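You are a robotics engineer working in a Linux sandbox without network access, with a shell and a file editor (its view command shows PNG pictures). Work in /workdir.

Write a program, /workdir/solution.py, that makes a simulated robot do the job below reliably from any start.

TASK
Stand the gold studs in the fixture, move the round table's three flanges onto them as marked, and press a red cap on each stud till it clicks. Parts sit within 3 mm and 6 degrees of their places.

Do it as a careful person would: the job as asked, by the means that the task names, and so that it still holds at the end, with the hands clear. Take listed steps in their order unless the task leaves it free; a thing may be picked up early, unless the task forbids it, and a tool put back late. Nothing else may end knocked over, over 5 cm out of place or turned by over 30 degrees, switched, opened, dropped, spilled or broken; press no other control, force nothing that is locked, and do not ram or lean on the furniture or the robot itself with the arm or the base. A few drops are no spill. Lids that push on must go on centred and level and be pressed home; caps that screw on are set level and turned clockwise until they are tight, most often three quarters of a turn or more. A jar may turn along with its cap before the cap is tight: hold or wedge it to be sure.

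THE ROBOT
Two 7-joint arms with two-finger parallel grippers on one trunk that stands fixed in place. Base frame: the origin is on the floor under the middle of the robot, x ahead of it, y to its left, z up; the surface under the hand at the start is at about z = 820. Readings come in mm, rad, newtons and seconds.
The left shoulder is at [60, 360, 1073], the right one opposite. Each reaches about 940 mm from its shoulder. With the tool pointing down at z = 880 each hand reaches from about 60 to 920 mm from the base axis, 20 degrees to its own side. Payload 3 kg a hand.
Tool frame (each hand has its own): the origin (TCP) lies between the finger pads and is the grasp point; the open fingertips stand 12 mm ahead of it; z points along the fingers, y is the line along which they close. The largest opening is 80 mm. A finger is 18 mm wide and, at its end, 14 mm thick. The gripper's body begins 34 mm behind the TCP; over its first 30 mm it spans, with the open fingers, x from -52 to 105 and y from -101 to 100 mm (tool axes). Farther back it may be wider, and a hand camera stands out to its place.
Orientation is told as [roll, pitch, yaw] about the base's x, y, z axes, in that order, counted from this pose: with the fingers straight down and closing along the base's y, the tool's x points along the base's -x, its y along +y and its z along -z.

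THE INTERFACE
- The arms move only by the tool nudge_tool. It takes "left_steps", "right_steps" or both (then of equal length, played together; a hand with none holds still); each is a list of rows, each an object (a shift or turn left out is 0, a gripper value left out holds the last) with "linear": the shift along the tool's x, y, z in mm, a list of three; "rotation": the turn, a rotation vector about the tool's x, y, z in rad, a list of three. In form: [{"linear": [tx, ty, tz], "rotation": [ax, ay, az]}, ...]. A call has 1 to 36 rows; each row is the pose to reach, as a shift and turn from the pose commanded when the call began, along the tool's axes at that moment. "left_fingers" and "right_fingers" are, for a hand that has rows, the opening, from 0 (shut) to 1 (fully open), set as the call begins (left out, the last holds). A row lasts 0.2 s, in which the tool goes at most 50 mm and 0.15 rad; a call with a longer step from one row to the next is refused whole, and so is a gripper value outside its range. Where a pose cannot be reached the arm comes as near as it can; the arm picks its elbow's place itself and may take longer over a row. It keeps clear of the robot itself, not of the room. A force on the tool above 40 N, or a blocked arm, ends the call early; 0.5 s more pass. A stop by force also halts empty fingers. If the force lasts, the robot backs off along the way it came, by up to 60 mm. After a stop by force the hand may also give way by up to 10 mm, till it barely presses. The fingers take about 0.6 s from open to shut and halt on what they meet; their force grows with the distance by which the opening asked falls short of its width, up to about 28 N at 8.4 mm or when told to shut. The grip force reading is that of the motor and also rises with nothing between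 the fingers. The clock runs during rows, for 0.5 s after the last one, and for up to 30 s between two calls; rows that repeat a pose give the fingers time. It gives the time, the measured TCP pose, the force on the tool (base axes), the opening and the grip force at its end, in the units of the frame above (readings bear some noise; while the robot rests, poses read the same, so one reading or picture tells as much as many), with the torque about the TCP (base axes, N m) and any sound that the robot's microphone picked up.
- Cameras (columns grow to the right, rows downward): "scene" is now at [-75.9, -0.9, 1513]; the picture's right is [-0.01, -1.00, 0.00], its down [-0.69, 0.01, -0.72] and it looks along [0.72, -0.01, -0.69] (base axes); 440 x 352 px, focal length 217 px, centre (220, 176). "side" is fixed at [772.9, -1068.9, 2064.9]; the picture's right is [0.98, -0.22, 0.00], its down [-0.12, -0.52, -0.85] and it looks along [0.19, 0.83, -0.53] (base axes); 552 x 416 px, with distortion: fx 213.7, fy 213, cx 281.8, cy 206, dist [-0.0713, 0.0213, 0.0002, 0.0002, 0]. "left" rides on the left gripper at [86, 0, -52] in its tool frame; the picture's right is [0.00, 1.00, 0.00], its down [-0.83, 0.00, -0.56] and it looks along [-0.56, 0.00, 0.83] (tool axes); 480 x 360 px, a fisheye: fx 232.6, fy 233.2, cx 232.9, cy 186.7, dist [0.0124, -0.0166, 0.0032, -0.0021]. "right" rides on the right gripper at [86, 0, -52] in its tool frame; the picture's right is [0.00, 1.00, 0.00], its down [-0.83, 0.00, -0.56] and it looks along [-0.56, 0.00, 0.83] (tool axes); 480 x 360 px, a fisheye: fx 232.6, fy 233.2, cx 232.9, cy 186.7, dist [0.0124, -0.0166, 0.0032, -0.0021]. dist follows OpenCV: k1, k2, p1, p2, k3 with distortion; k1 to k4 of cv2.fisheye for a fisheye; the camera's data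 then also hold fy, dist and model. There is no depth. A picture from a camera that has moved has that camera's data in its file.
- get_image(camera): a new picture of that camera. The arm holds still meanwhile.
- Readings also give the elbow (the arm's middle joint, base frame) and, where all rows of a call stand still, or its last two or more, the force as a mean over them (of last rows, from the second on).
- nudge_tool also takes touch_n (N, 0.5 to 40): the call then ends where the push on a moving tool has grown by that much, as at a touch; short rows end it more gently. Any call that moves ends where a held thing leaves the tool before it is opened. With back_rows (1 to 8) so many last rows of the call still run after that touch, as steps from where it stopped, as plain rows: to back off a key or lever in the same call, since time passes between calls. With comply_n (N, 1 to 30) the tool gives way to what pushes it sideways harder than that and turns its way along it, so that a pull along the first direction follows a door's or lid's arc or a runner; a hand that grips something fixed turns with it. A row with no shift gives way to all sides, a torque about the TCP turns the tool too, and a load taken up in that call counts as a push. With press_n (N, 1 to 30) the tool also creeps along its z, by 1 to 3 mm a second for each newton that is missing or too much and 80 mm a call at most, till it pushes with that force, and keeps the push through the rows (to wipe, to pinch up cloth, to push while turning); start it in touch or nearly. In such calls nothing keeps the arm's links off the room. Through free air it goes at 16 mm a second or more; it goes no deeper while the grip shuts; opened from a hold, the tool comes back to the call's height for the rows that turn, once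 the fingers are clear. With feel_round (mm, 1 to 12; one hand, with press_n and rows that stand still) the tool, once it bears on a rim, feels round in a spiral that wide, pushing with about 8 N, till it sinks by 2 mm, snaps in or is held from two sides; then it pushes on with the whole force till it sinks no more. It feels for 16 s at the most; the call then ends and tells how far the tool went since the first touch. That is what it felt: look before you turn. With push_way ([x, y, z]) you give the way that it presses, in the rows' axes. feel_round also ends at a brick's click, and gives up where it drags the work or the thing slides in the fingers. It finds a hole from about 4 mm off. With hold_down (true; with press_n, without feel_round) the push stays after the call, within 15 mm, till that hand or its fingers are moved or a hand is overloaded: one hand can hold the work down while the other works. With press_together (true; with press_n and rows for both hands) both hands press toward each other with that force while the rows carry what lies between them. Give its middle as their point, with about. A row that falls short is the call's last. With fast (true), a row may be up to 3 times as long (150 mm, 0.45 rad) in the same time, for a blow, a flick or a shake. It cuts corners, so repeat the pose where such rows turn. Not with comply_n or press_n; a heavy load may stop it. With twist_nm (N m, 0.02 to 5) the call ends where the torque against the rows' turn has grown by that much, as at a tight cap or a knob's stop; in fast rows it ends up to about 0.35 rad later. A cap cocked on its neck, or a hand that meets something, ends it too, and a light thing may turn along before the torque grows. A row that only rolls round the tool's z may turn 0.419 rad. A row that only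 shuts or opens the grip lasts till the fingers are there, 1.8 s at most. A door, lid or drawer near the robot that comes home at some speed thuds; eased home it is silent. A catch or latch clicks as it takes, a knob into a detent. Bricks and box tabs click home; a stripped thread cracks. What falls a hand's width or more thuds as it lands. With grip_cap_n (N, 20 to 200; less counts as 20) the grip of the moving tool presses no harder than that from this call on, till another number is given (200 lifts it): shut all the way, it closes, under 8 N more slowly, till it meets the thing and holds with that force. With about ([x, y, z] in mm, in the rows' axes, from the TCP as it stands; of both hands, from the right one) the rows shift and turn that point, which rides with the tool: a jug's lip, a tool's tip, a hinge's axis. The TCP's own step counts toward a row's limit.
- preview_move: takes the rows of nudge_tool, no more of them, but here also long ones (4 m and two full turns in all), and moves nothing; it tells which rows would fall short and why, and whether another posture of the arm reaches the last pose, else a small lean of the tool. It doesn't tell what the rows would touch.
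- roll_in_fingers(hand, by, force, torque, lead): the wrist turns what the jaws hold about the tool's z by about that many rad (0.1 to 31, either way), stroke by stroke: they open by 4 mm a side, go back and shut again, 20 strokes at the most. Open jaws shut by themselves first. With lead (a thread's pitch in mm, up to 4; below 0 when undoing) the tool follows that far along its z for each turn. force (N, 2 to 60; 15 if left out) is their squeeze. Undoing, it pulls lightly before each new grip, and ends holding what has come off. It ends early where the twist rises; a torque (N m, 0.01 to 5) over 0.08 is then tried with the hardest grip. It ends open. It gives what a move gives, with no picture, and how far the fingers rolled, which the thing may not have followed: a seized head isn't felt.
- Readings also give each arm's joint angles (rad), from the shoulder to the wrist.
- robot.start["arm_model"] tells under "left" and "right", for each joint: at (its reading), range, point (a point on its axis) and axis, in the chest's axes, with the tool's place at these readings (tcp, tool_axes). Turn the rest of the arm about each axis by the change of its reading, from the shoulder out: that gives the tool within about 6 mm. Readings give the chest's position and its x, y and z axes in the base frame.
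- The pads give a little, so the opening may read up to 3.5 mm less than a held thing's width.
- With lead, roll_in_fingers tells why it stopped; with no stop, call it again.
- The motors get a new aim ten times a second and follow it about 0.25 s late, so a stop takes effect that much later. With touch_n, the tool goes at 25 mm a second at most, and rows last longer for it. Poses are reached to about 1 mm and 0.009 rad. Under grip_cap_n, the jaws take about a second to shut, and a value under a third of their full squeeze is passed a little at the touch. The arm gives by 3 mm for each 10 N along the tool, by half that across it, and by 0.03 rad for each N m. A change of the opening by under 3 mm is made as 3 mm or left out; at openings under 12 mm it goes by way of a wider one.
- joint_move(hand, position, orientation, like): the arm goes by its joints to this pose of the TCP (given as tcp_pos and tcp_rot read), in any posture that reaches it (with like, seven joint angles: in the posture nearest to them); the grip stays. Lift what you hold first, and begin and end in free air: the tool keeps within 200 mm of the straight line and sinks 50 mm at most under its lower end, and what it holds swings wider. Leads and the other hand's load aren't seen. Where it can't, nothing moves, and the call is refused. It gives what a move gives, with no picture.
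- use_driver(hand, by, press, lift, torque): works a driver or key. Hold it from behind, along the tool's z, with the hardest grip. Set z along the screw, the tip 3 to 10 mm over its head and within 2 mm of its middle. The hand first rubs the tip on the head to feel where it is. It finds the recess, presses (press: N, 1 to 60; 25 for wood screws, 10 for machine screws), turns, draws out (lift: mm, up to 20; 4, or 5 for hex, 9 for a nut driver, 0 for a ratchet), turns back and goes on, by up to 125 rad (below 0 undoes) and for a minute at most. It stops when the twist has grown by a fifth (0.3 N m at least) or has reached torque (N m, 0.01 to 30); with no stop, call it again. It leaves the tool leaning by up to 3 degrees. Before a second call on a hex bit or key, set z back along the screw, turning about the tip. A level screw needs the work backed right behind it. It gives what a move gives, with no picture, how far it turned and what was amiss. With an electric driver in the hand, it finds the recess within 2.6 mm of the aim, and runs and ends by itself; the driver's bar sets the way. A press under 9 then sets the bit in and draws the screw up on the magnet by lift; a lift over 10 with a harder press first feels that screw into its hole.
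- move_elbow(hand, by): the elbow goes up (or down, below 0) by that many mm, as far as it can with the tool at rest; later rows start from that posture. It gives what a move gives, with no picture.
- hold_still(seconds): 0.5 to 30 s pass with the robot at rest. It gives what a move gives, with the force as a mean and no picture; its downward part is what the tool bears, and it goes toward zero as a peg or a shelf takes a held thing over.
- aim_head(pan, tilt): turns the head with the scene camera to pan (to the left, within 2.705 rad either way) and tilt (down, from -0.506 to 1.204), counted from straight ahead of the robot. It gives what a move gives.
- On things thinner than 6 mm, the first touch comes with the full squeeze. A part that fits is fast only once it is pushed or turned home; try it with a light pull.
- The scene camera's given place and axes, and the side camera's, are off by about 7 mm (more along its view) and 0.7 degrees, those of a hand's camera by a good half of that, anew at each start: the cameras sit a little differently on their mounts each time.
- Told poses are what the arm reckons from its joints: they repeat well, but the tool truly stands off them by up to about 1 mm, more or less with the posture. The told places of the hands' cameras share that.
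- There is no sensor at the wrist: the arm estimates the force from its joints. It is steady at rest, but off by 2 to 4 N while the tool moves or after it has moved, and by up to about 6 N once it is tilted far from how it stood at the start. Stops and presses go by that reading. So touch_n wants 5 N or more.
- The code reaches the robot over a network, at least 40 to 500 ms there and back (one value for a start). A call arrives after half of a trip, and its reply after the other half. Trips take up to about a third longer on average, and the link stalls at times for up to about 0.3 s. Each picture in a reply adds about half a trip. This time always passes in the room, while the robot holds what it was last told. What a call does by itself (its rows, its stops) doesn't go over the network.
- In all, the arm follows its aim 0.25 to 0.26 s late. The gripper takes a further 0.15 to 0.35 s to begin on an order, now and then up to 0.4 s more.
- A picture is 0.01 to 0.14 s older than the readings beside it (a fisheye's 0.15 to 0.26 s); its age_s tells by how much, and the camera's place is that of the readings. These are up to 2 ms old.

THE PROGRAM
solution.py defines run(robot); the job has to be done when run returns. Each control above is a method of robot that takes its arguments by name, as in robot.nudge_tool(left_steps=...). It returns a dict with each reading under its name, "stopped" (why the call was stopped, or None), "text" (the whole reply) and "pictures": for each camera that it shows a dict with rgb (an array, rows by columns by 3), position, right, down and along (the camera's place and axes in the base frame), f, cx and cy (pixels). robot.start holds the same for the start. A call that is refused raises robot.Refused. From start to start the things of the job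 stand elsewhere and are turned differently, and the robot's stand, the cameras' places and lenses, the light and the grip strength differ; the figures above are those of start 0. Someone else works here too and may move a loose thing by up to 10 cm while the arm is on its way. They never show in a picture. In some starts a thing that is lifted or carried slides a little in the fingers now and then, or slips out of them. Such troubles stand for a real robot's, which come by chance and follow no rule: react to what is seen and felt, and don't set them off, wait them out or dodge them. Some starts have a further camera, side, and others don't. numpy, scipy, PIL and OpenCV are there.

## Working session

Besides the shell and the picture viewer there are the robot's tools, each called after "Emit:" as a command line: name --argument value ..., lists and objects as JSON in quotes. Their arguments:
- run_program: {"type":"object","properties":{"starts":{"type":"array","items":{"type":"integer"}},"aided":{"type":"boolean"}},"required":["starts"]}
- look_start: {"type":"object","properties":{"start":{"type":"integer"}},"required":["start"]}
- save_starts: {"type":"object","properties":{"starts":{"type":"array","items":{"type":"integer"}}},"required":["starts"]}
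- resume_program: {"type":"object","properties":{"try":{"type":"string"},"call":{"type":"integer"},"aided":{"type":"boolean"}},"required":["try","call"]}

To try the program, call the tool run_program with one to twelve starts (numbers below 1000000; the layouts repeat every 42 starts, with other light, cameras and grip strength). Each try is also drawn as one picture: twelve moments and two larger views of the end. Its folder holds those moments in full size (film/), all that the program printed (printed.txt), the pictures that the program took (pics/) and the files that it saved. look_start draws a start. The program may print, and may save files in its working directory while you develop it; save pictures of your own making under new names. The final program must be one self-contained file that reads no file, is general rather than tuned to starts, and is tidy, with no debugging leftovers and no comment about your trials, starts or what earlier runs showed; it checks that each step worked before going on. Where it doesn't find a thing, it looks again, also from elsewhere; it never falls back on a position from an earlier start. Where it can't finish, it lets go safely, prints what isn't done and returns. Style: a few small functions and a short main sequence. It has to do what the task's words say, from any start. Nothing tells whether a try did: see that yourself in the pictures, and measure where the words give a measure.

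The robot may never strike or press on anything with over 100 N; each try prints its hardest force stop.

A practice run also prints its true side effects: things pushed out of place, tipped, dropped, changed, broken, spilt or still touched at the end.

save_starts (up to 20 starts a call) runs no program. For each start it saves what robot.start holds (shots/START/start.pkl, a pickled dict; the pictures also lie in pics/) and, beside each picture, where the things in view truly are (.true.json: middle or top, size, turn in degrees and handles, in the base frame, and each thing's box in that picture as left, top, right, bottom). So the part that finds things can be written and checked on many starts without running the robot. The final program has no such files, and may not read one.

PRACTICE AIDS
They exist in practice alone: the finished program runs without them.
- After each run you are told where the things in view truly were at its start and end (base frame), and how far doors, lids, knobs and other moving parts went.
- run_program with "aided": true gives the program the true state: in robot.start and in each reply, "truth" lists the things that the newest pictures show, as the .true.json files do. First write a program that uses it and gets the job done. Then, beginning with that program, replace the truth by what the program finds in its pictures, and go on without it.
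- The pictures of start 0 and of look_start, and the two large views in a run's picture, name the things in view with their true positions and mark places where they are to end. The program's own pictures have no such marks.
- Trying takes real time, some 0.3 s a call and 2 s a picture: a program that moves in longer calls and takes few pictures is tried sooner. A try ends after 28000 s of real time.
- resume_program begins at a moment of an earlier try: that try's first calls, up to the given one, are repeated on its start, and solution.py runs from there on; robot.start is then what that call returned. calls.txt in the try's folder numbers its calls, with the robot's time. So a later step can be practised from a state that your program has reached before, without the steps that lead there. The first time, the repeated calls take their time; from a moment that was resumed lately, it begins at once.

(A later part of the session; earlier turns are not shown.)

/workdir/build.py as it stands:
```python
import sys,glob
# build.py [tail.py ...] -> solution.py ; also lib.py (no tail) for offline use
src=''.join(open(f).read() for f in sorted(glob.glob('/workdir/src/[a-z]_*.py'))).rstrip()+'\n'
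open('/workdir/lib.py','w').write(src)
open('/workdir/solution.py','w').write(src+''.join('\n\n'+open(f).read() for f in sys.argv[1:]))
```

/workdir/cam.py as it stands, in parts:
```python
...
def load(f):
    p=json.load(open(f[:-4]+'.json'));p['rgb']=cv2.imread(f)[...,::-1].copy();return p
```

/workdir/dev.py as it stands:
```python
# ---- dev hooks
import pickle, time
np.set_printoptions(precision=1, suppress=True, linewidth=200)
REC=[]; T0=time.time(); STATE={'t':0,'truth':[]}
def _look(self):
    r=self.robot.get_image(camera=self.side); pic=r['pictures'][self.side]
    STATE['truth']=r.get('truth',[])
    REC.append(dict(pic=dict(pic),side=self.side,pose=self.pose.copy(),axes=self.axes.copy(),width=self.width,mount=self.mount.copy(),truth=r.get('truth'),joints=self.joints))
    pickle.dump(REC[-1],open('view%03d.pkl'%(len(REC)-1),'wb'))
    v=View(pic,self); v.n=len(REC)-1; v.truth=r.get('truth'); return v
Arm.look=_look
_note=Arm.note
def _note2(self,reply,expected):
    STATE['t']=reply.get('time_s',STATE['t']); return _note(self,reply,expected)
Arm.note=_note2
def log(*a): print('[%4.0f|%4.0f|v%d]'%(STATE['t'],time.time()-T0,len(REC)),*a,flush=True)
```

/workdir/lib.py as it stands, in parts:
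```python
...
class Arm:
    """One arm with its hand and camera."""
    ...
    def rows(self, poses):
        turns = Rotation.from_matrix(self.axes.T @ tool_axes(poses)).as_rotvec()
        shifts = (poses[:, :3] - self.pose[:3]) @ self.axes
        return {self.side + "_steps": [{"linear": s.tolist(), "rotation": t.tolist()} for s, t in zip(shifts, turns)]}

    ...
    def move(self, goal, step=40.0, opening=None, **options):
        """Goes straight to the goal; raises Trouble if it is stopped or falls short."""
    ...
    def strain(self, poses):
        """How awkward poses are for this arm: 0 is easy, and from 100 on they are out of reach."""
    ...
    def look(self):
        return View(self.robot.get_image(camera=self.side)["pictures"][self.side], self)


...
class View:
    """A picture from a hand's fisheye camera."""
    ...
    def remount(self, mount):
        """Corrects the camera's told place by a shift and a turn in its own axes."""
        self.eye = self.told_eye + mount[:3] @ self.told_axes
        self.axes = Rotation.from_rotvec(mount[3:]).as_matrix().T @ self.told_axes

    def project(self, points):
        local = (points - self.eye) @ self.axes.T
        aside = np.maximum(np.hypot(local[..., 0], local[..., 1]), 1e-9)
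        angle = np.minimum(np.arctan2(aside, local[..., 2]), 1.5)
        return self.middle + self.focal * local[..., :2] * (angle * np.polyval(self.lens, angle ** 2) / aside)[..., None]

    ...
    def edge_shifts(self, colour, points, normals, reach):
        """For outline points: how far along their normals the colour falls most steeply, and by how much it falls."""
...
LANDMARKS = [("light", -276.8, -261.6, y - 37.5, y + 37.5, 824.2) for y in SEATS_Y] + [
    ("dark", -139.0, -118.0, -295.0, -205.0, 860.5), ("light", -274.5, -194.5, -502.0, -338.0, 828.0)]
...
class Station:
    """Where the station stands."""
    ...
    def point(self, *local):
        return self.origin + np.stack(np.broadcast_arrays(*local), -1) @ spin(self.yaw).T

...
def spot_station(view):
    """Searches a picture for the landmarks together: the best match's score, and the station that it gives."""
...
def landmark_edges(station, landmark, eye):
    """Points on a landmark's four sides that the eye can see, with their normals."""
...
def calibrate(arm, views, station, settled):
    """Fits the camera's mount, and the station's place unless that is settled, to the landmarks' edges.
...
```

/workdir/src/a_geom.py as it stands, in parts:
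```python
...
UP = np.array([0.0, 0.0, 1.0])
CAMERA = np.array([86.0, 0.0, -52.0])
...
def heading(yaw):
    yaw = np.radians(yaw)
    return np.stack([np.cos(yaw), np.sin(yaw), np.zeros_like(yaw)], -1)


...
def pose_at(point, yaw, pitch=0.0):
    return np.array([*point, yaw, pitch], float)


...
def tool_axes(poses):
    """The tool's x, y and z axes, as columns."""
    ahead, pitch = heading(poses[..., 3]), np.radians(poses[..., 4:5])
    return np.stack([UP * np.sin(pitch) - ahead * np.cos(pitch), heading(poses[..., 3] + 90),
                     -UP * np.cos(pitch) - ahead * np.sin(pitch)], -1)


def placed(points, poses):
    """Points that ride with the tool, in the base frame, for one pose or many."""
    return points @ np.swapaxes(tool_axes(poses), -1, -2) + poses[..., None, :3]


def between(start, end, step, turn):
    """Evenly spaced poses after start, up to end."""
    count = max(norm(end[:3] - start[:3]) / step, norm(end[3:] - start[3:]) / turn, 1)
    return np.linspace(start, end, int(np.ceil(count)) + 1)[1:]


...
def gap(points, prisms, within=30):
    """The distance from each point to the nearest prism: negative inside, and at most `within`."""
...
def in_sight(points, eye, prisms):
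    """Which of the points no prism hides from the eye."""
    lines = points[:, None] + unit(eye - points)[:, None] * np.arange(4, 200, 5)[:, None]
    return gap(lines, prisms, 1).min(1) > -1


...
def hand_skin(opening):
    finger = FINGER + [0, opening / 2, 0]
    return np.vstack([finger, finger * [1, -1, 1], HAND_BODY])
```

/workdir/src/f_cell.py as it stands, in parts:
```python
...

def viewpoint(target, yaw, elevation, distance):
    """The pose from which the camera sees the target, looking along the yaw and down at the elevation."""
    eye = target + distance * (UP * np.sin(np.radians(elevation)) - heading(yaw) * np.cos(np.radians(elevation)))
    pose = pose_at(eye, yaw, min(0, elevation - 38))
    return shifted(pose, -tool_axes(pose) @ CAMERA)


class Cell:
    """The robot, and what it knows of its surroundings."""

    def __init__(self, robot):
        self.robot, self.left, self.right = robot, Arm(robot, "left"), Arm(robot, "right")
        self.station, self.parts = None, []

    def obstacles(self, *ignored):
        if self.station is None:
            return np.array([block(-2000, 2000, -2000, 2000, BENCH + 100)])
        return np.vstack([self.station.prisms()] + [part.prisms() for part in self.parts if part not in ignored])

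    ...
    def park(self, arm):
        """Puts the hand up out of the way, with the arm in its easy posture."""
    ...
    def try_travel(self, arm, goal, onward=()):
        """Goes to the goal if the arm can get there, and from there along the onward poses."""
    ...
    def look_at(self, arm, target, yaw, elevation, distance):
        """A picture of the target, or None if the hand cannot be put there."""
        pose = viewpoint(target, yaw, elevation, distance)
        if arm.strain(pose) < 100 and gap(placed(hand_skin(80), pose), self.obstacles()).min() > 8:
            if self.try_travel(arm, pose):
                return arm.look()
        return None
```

Emit:
run_program --starts '[0,30]' --aided true

```text
start 0: the program ran to its end; ended at 60 s after 55 calls; force stops 0; side effects: none; picture: runs/018_start0/film.png
truly, at the start (base frame, mm): gold stud middle [634.0, 267.0, 827.0], turned 91.0 degrees; gold stud middle [651.0, 218.0, 838.0], turned -99.0 degrees; gold stud middle [547.0, 35.0, 838.0], turned -56.0 degrees; gold stud middle [574.0, -15.0, 838.0], turned 151.0 degrees; gold stud middle [655.0, -261.0, 838.0], turned -24.0 degrees; gold stud middle [725.0, 21.0, 838.0], turned 55.0 degrees; brass flange middle [748.0, 196.0, 893.0], turned 13.0 degrees; copper flange middle [832.0, 358.0, 894.0], turned 16.0 degrees; blue flange middle [684.0, 345.0, 894.0], turned 73.0 degrees; red thread cap middle [672.0, -205.0, 827.0], turned 176.0 degrees; red thread cap middle [603.0, 107.0, 831.0], turned -93.0 degrees; red thread cap middle [713.0, -65.0, 827.0], turned 29.0 degrees; red thread cap middle [703.0, -210.0, 827.0], turned -155.0 degrees; red thread cap middle [726.0, 90.0, 827.0], turned 67.0 degrees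; red thread cap middle [550.0, -325.0, 827.0], turned 144.0 degrees; round table index button middle [631.0, -9.0, 865.0], slid to -0.0 (shut 0.0, open 4.0)
truly, at the end (base frame, mm): gold stud middle [634.0, 267.0, 827.0], turned 91.0 degrees; gold stud middle [651.0, 218.0, 838.0], turned -99.0 degrees; gold stud middle [547.0, 35.0, 838.0], turned -56.0 degrees; gold stud middle [574.0, -15.0, 838.0], turned 151.0 degrees; gold stud middle [655.0, -261.0, 838.0], turned -24.0 degrees; gold stud middle [725.0, 21.0, 838.0], turned 55.0 degrees; brass flange middle [748.0, 196.0, 893.0], turned 13.0 degrees; copper flange middle [832.0, 358.0, 894.0], turned 16.0 degrees; blue flange middle [684.0, 345.0, 894.0], turned 73.0 degrees; red thread cap middle [672.0, -205.0, 827.0], turned 176.0 degrees; red thread cap middle [603.0, 107.0, 831.0], turned -93.0 degrees; red thread cap middle [713.0, -65.0, 827.0], turned 29.0 degrees; red thread cap middle [703.0, -210.0, 827.0], turned -155.0 degrees; red thread cap middle [726.0, 90.0, 827.0], turned 67.0 degrees; red thread cap middle [550.0, -325.0, 827.0], turned 144.0 degrees; zinc-plated flange middle [634.0, 619.0, 839.0], turned 167.0 degrees
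truly, parts that move: round table index button slides from 0 (shut) to 4 (open) mm: -0 at the start, -0 to -0 on the way, -0 at the end; small round table turns from 0 (shut) to 360 (open) degrees: 0 at the start, 0 to 0 on the way, 0 at the end; round table power switch turns from 0 (shut) to 90 (open) degrees: 0 at the start, 0 to 0 on the way, 0 at the end; first press button slides from 0 (shut) to 4 (open) mm: -0 at the start, -0 to -0 on the way, -0 at the end; reset button slides from 0 (shut) to 4 (open) mm: -0 at the start, -0 to -0 on the way, -0 at the end
[   3|   3|v1] 0.78196096 [815.  277.5   0. ] 0
[   6|   6|v2] -220 0 0 True [ 0.1  0.1  0.   2.2 -0.   0.9  0.2]
[  10|   8|v3] -230 -130 -90 True [ 0.1  0.1  0.2  2.2 -0.   0.8 -1.2]
[  13|  11|v4] -120 0 -170 True [-0.1  0.1  0.2  2.  -0.   1.  -2.8]
[  13|  11|v4] -250 40 75 False [-0.1  0.1  0.2  2.  -0.   1.  -2.8]
[  19|  15|v5] -40 0 0 True [ 0.2  0.5 -0.1  1.4  0.1  1.2  0.1]
[  19|  15|v5] (np.int64(309), np.float64(0.8328840970350404)) [-0.2 -4.  -1.2] [-0.4 -0.1  0.3] [815.7 274.1   0. ] -0.6005387072272448
[  21|  17|v6] 178 True [ 0.2  0.1 -0.1  2.4 -0.   0.4  0.1]
[  23|  18|v7] 198 True [ 0.4  0.2 -0.1  2.3 -0.1  0.5  0.7]
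[  24|  20|v8] 214 True [ 0.5  0.3 -0.1  2.1 -0.1  0.6  1.1]
[  32|  24|v9] -240 -270 0 True [ 0.   0.4  0.7  1.9 -0.3  1.   0.8]
[  35|  26|v10] -130 -270 90 True [ 0.   0.8  0.8  1.3 -0.6  1.3 -0.7]
[  38|  29|v11] -110 -330 175 True [-0.3  0.8  1.   1.5 -0.7  1.3 -2.2]
[  40|  32|v12] -160 -520 175 True [-1.   0.6  1.3  2.  -0.7  1.1 -2.4]
[  47|  36|v13] -240 -500 0 True [-0.7  0.1  0.9  2.3 -0.1  0.8  0.3]
[  50|  39|v14] -170 -420 -70 True [-0.3  0.4  0.7  1.9 -0.3  1.   1.8]
[  50|  39|v14] (np.int64(338), np.float64(0.49199417758369723)) [ 3.4 -4.3 -3.6] [-1.  -0.2 -0.9]
[  54|  42|v15] -180 -940 0 True [-1.1  0.6  0.7  1.7 -0.4  1.  -0.2]
[  56|  45|v16] -180 -940 -70 True [-0.9  0.4  0.5  1.9 -0.3  0.9  0.9]

start 30: the program ran to its end; ended at 61 s after 46 calls; force stops 0; side effects: none; picture: runs/018_start30/film.png
truly, at the start (base frame, mm): gold stud middle [708.0, 64.0, 842.0], turned 176.0 degrees; gold stud middle [740.0, -233.0, 838.0], turned -160.0 degrees; gold stud middle [800.0, 12.0, 838.0], turned -178.0 degrees; gold stud middle [805.0, 69.0, 838.0], turned -117.0 degrees; gold stud middle [802.0, -361.0, 838.0], turned 40.0 degrees; gold stud middle [681.0, -439.0, 838.0], turned 89.0 degrees; brass flange middle [903.0, 26.0, 893.0], turned 75.0 degrees; copper flange middle [951.0, 244.0, 894.0], turned -110.0 degrees; blue flange middle [787.0, 125.0, 891.0], turned -90.0 degrees; red thread cap middle [722.0, -406.0, 827.0], turned -11.0 degrees; red thread cap middle [637.0, -172.0, 827.0], turned -94.0 degrees; red thread cap middle [693.0, -269.0, 835.0], turned -122.0 degrees; red thread cap middle [629.0, -324.0, 827.0], turned -171.0 degrees; red thread cap middle [795.0, -438.0, 827.0], turned 26.0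 degrees; red thread cap middle [717.0, -479.0, 827.0], turned 130.0 degrees; round table index button middle [731.0, -159.0, 865.0], slid to -0.0 (shut 0.0, open 4.0)
truly, at the end (base frame, mm): gold stud middle [708.0, 64.0, 842.0], turned 176.0 degrees; gold stud middle [800.0, 12.0, 838.0], turned -178.0 degrees; gold stud middle [805.0, 69.0, 838.0], turned -117.0 degrees; gold stud middle [802.0, -361.0, 838.0], turned 40.0 degrees; gold stud middle [681.0, -439.0, 838.0], turned 89.0 degrees; brass flange middle [903.0, 26.0, 893.0], turned 75.0 degrees; copper flange middle [951.0, 244.0, 894.0], turned -110.0 degrees; blue flange middle [787.0, 125.0, 891.0], turned -90.0 degrees; red thread cap middle [722.0, -406.0, 827.0], turned -11.0 degrees; red thread cap middle [637.0, -172.0, 827.0], turned -94.0 degrees; red thread cap middle [629.0, -324.0, 827.0], turned -171.0 degrees; red thread cap middle [795.0, -438.0, 827.0], turned 26.0 degrees; red thread cap middle [717.0, -479.0, 827.0], turned 130.0 degrees
truly, parts that move: round table index button slides from 0 (shut) to 4 (open) mm: -0 at the start, -0 to -0 on the way, -0 at the end; small round table turns from 0 (shut) to 360 (open) degrees: -0 at the start, -0 to -0 on the way, -0 at the end; round table power switch turns from 0 (shut) to 90 (open) degrees: 0 at the start, 0 to 0 on the way, 0 at the end
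[   3|   3|v1] 0.64254564 [907.5 127.5   0. ] 0
[   7|   6|v2] -220 0 0 True [ 0.2  0.5  0.2  1.6 -0.1  1.   0.4]
[  11|   8|v3] -230 -130 -90 True [ 0.1  0.6  0.4  1.6 -0.3  1.  -0.9]
[  14|  11|v4] -120 0 -170 True [-0.1  0.6  0.6  1.4 -0.4  1.2 -2.4]
[  14|  12|v4] -250 40 75 False [-0.1  0.6  0.6  1.4 -0.4  1.2 -2.4]
[  14|  12|v4] -40 0 0 False [-0.1  0.6  0.6  1.4 -0.4  1.2 -2.4]
[  14|  12|v4] (np.int64(299), np.float64(0.9285714285714286)) [-1.5  4.5 -1.8] [-0.2  0.1 -0.4] [914.3 125.2   0. ] 0.1768579578467168
[  22|  16|v5] 178 True [ 0.3  0.5  0.1  1.9 -0.1  0.6  0.4]
[  24|  17|v6] 198 True [ 0.5  0.6 -0.   1.7 -0.1  0.8  0.9]
[  26|  19|v7] 214 True [ 0.6  0.8 -0.1  1.4 -0.1  0.9  1.2]
[  35|  23|v8] -240 -270 0 True [-0.   0.4  0.4  1.8 -0.2  1.   0.5]
[  39|  26|v9] -130 -270 90 True [-0.   0.9  0.6  1.  -0.5  1.3 -1.1]
[  42|  29|v10] -110 -330 175 True [-0.3  0.9  0.8  1.2 -0.6  1.3 -2.6]
[  45|  32|v11] -160 -520 175 True [-0.8  0.7  0.9  1.6 -0.6  1.1 -2.8]
[  52|  36|v12] -240 -500 0 True [-0.5  0.3  0.5  1.9 -0.2  0.9  0.1]
[  56|  39|v13] -170 -420 -70 True [-0.1  0.5  0.3  1.6 -0.2  1.1  1.4]
[  56|  39|v13] (np.int64(405), np.float64(0.5861070911722142)) [ 1.1 -0.4 -4.5] [-0.3  0.4  0. ]
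[  56|  39|v13] -180 -940 0 False [-0.1  0.5  0.3  1.6 -0.2  1.1  1.4]
[  56|  39|v13] -180 -940 -70 False [-0.1  0.5  0.3  1.6 -0.2  1.1  1.4]
```

```bash
cd /workdir; cat runs/018*/printed.txt runs/019*/printed.txt
```

```text
[   3|   3|v1] 0.78196096 [815.  277.5   0. ] 0
[   6|   6|v2] -220 0 0 True [ 0.1  0.1  0.   2.2 -0.   0.9  0.2]
[  10|   8|v3] -230 -130 -90 True [ 0.1  0.1  0.2  2.2 -0.   0.8 -1.2]
[  13|  11|v4] -120 0 -170 True [-0.1  0.1  0.2  2.  -0.   1.  -2.8]
[  13|  11|v4] -250 40 75 False [-0.1  0.1  0.2  2.  -0.   1.  -2.8]
[  19|  15|v5] -40 0 0 True [ 0.2  0.5 -0.1  1.4  0.1  1.2  0.1]
[  19|  15|v5] (np.int64(309), np.float64(0.8328840970350404)) [-0.2 -4.  -1.2] [-0.4 -0.1  0.3] [815.7 274.1   0. ] -0.6005387072272448
[  21|  17|v6] 178 True [ 0.2  0.1 -0.1  2.4 -0.   0.4  0.1]
[  23|  18|v7] 198 True [ 0.4  0.2 -0.1  2.3 -0.1  0.5  0.7]
[  24|  20|v8] 214 True [ 0.5  0.3 -0.1  2.1 -0.1  0.6  1.1]
[  32|  24|v9] -240 -270 0 True [ 0.   0.4  0.7  1.9 -0.3  1.   0.8]
[  35|  26|v10] -130 -270 90 True [ 0.   0.8  0.8  1.3 -0.6  1.3 -0.7]
[  38|  29|v11] -110 -330 175 True [-0.3  0.8  1.   1.5 -0.7  1.3 -2.2]
[  40|  32|v12] -160 -520 175 True [-1.   0.6  1.3  2.  -0.7  1.1 -2.4]
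[  47|  36|v13] -240 -500 0 True [-0.7  0.1  0.9  2.3 -0.1  0.8  0.3]
[  50|  39|v14] -170 -420 -70 True [-0.3  0.4  0.7  1.9 -0.3  1.   1.8]
[  50|  39|v14] (np.int64(338), np.float64(0.49199417758369723)) [ 3.4 -4.3 -3.6] [-1.  -0.2 -0.9]
[  54|  42|v15] -180 -940 0 True [-1.1  0.6  0.7  1.7 -0.4  1.  -0.2]
[  56|  45|v16] -180 -940 -70 True [-0.9  0.4  0.5  1.9 -0.3  0.9  0.9]
[   3|   3|v1] 0.64254564 [907.5 127.5   0. ] 0
[   7|   6|v2] -220 0 0 True [ 0.2  0.5  0.2  1.6 -0.1  1.   0.4]
[  11|   8|v3] -230 -130 -90 True [ 0.1  0.6  0.4  1.6 -0.3  1.  -0.9]
[  14|  11|v4] -120 0 -170 True [-0.1  0.6  0.6  1.4 -0.4  1.2 -2.4]
[  14|  12|v4] -250 40 75 False [-0.1  0.6  0.6  1.4 -0.4  1.2 -2.4]
[  14|  12|v4] -40 0 0 False [-0.1  0.6  0.6  1.4 -0.4  1.2 -2.4]
[  14|  12|v4] (np.int64(299), np.float64(0.9285714285714286)) [-1.5  4.5 -1.8] [-0.2  0.1 -0.4] [914.3 125.2   0. ] 0.1768579578467168
[  22|  16|v5] 178 True [ 0.3  0.5  0.1  1.9 -0.1  0.6  0.4]
[  24|  17|v6] 198 True [ 0.5  0.6 -0.   1.7 -0.1  0.8  0.9]
[  26|  19|v7] 214 True [ 0.6  0.8 -0.1  1.4 -0.1  0.9  1.2]
[  35|  23|v8] -240 -270 0 True [-0.   0.4  0.4  1.8 -0.2  1.   0.5]
[  39|  26|v9] -130 -270 90 True [-0.   0.9  0.6  1.  -0.5  1.3 -1.1]
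[  42|  29|v10] -110 -330 175 True [-0.3  0.9  0.8  1.2 -0.6  1.3 -2.6]
[  45|  32|v11] -160 -520 175 True [-0.8  0.7  0.9  1.6 -0.6  1.1 -2.8]
[  52|  36|v12] -240 -500 0 True [-0.5  0.3  0.5  1.9 -0.2  0.9  0.1]
[  56|  39|v13] -170 -420 -70 True [-0.1  0.5  0.3  1.6 -0.2  1.1  1.4]
[  56|  39|v13] (np.int64(405), np.float64(0.5861070911722142)) [ 1.1 -0.4 -4.5] [-0.3  0.4  0. ]
[  56|  39|v13] -180 -940 0 False [-0.1  0.5  0.3  1.6 -0.2  1.1  1.4]
[  56|  39|v13] -180 -940 -70 False [-0.1  0.5  0.3  1.6 -0.2  1.1  1.4]cat: 'runs/019*/printed.txt': No such file or directory
```

```bash
cd /workdir
cat > ol.py <<'E'
from lib import *
import pickle,glob,json,time
np.set_printoptions(precision=2,suppress=True,linewidth=200)
C=json.load(open('/workdir/centres.json'))
class FA: pass
def loadview(f,mount=None):
    d=pickle.load(open(f,'rb')); a=FA(); a.pose,a.axes,a.width,a.mount=d['pose'],d['axes'],d['width'],d['mount'] if mount is None else mount
    v=View(d['pic'],a); v.side=d['side']; v.truth=d['truth']; v.pose=d['pose']; v.name=f; v.rec=d; return v
def loadrun(run): return [loadview(f) for f in sorted(glob.glob(f'/workdir/runs/{run}/view*.pkl'))]
def start_of(run): return int(run.split('start')[1])
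def dots(v,sets,s=2,crop=None,text=None):
    x0,y0,x1,y1=crop or (0,0,480,360)
    im=cv2.resize(np.ascontiguousarray(v.rgb[y0:y1,x0:x1,::-1]),None,fx=s,fy=s,interpolation=cv2.INTER_CUBIC)
    for pts,col in sets:
        if len(pts):
            for u,w in (v.project(pts)+.5-[x0,y0])*s-.5: cv2.circle(im,(int(round(u)),int(round(w))),1,col,-1)
    if text: cv2.putText(im,text,(3,14),0,.5,(0,255,0),1)
    return im
def sheet(ims,cols,out='/workdir/v/m1.png'):
    h=max(i.shape[0] for i in ims);w=max(i.shape[1] for i in ims)
    ims=[cv2.copyMakeBorder(i,0,h-i.shape[0],0,w-i.shape[1],0) for i in ims]
    while len(ims)%cols: ims.append(np.zeros_like(ims[0]))
    cv2.imwrite(out,np.vstack([np.hstack(ims[i:i+cols]) for i in range(0,len(ims),cols)]))
E
python build.py; cat > t_cal.py <<'E'
from ol import *
import sys
run=sys.argv[1]; V=loadrun(run); S=Station(np.array([*C[str(start_of(run)%42)],0.]),0.); ims=[]
for side in('left','right'):
    a=FA(); a.mount=np.zeros(6); vs=[v for v in V if v.side==side]
    for v in vs: v.remount(a.mount)
    print(calibrate(a,vs,S,side=='right'),a.mount[:3],np.degrees(a.mount[3:]),S.origin,S.yaw)
    for v in vs[:6]:
        sets=[]
        for l in LANDMARKS:
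            p,n=landmark_edges(S,l,v.eye)
            if len(p):
                sh,f,px=v.edge_shifts(l[0],p,n,3); ok=np.isfinite(f); sets+=[(p[ok],(0,255,0)),((p+n*sh[:,None])[ok],(0,0,255))]
        ims.append(dots(v,sets,1.3))
sheet(ims,3)
E
python t_cal.py 018_start0; python -c "
import pickle,numpy as np
M=pickle.load(open('mount0.pkl','rb'))
for k in M: print(k,M[k][:3].round(2),np.degrees(M[k][3:]).round(2))"
```

```text
(np.int64(525), np.float64(0.7123473541383989)) [-0.85 -0.11 -0.69] [0.41 0.11 0.13] [815.54 274.93   0.  ] -0.3374805422048909
(np.int64(411), np.float64(0.5939306358381503)) [ 1.18 -3.03 -4.26] [-0.5   0.07 -0.61] [815.54 274.93   0.  ] -0.33747402269745175
l [-1.07 -1.5  -0.77] [-0.06  0.01 -0.14]
r [ 0.36 -0.91 -2.92] [-0.05  0.14 -0.39]
```

View /workdir/v/m1.png

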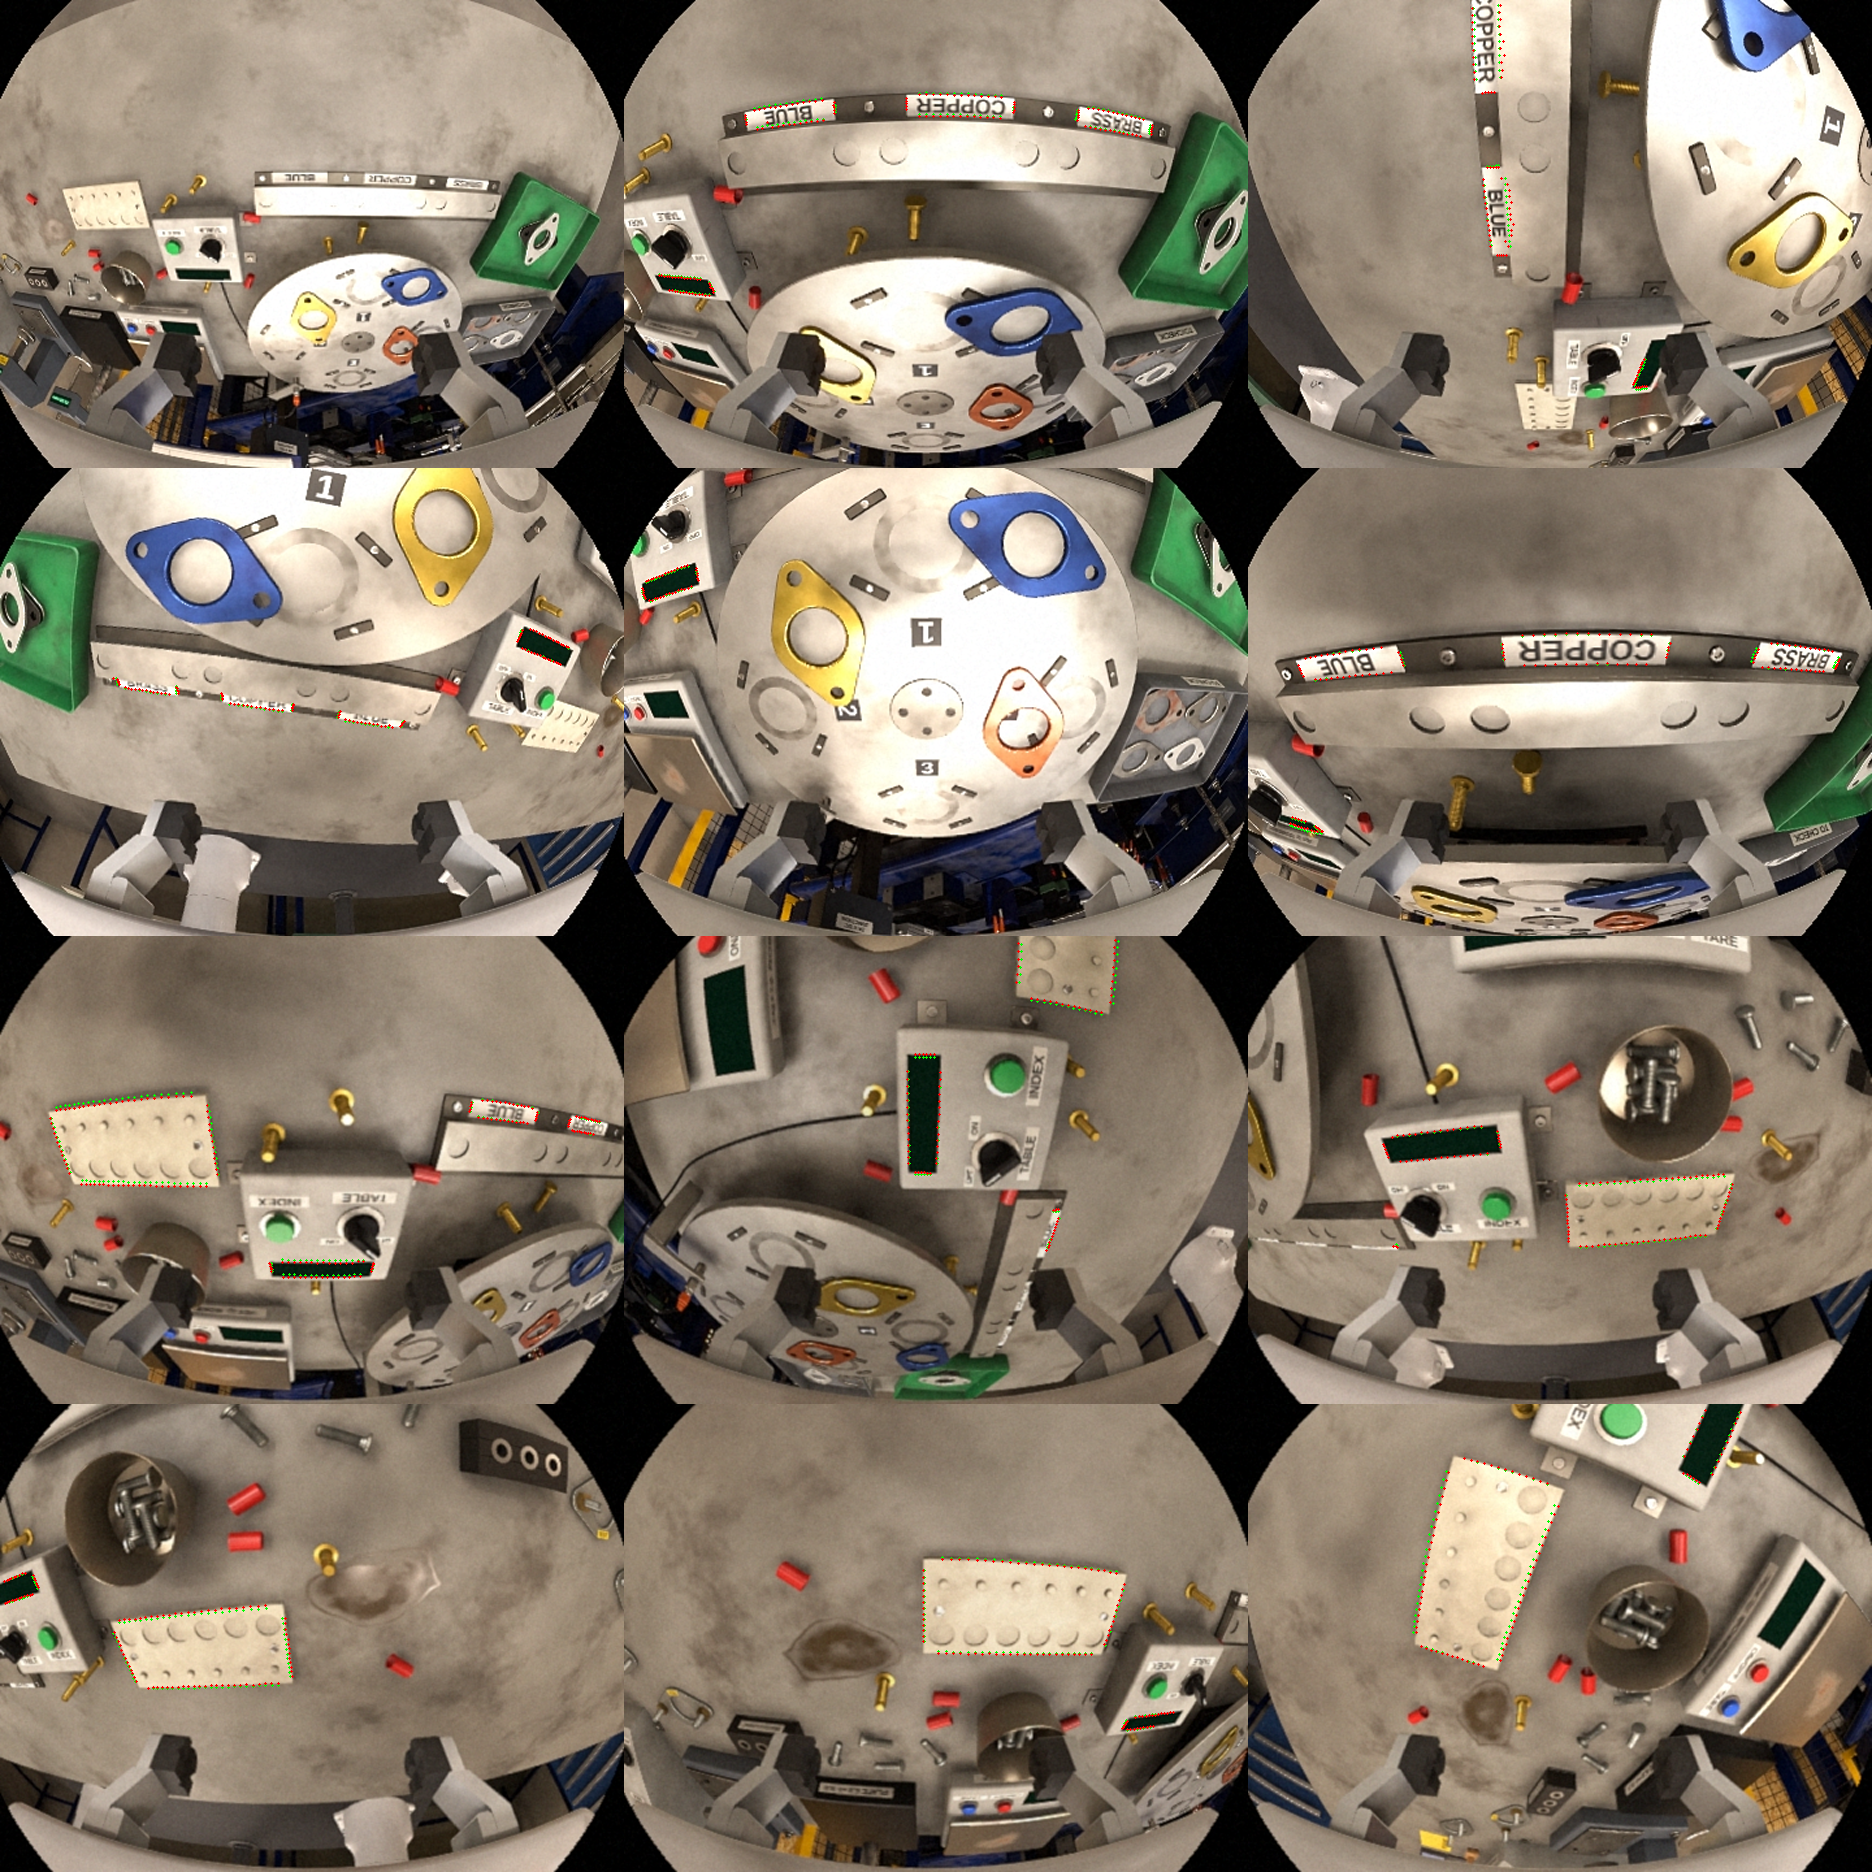

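```bash
cd /workdir; python - <<'E'
s=open('src/f_cell.py').read()
a=s.index('def viewpoint'); b=s.index('class Cell')
s=s[:a]+'''def viewpoints(target, yaw, elevation, distance):
    """Poses from which the camera sees the target, looking along the yaw and down at the elevation."""
    eye = target + distance * (UP * np.sin(np.radians(elevation)) - heading(yaw) * np.cos(np.radians(elevation)))
    lowest, highest = max(elevation - 88, -30), min(elevation - 40, 40)
    poses = np.array([pose_at(eye, yaw, pitch) for pitch in np.clip([0, -15, 15, -30, 30, 40], lowest, highest)])
    poses[:, :3] -= tool_axes(poses) @ CAMERA
    return poses


'''+s[b:]
a=s.index('        pose = viewpoint(')
s=s[:a]+'''        poses = viewpoints(target, yaw, elevation, distance)
        poses = poses[(gap(placed(hand_skin(80), poses), self.obstacles()).min(1) > 8) & (arm.strain(poses) < 100)]
        for pose in sorted(poses, key=lambda pose: arm.strain(pose) + abs(pose[4]))[:2]:
            if self.try_travel(arm, pose):
                return arm.look()
        return None

'''
open('src/f_cell.py','w').write(s)
s=open('src/a_geom.py').read()
s=s.replace('''np.arange(4, 200, 5)[:, None]
    return gap(lines, prisms, 1).min(1) > -1''','''np.r_[2:14:2, 14:200:5][:, None]
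    return gap(lines, prisms, 1).min(1) > 0''')
open('src/a_geom.py','w').write(s)
E
cat >> dev.py <<'E'
LOG=open('log.txt','w')
def log(*a): print('[%4.0f|%4.0f|v%d]'%(STATE['t'],time.time()-T0,len(REC)),*a,flush=True,file=LOG)
def _can_follow(self, path):
    poses = np.vstack([between(a, b, 600, 50) for a, b in zip([self.pose, *path], path)])
    try: t=self.robot.preview_move(**self.rows(poses))["text"]
    except self.robot.Refused as e: t=str(e)
    ok="every row is in reach" in t
    if not ok: log('   preview',self.side,self.pose,'->',path[-1],len(poses),t[:200])
    return ok
Arm.can_follow=_can_follow
E
cat > t_survey.py <<'E'
def run(robot):
    c=Cell(robot); L,R=c.left,c.right
    c.park(R); L.move(pose_at([480,180,1150],0)); v=L.look(); score,c.station=spot_station(v); log(score,c.station.origin,c.station.yaw); S=c.station
    for x,y,yaw,el,d in [(-250,30,75,55,200),(-230,20,0,68,200),(-40,0,-20,65,270),(-110,0,-170,85,260),(-235,-120,-90,58,200)]:
        v=c.look_at(L,S.point(x,y,830),yaw,el,d); log(x,y,yaw,v is not None,np.array(L.joints))
    for b in (178,198,214):
        v=c.look_at(L,S.point(*(150*heading(b))[:2],830),b-180,30,215); log(b,v is not None,np.array(L.joints))
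    for x,y,yaw,el,d in [(-240,-270,0,65,220),(-130,-270,90,75,230),(-110,-330,175,72,220),(-160,-520,175,72,220),(-180,-940,150,65,190),(-180,-940,90,75,190),(-240,-500,0,65,220),(-170,-420,-70,65,230)]:
        v=c.look_at(R,S.point(x,y,830),yaw,el,d); log(x,y,yaw,v is not None,np.array(R.joints))
E
python build.py dev.py t_survey.py
```

```text
(no output)
```

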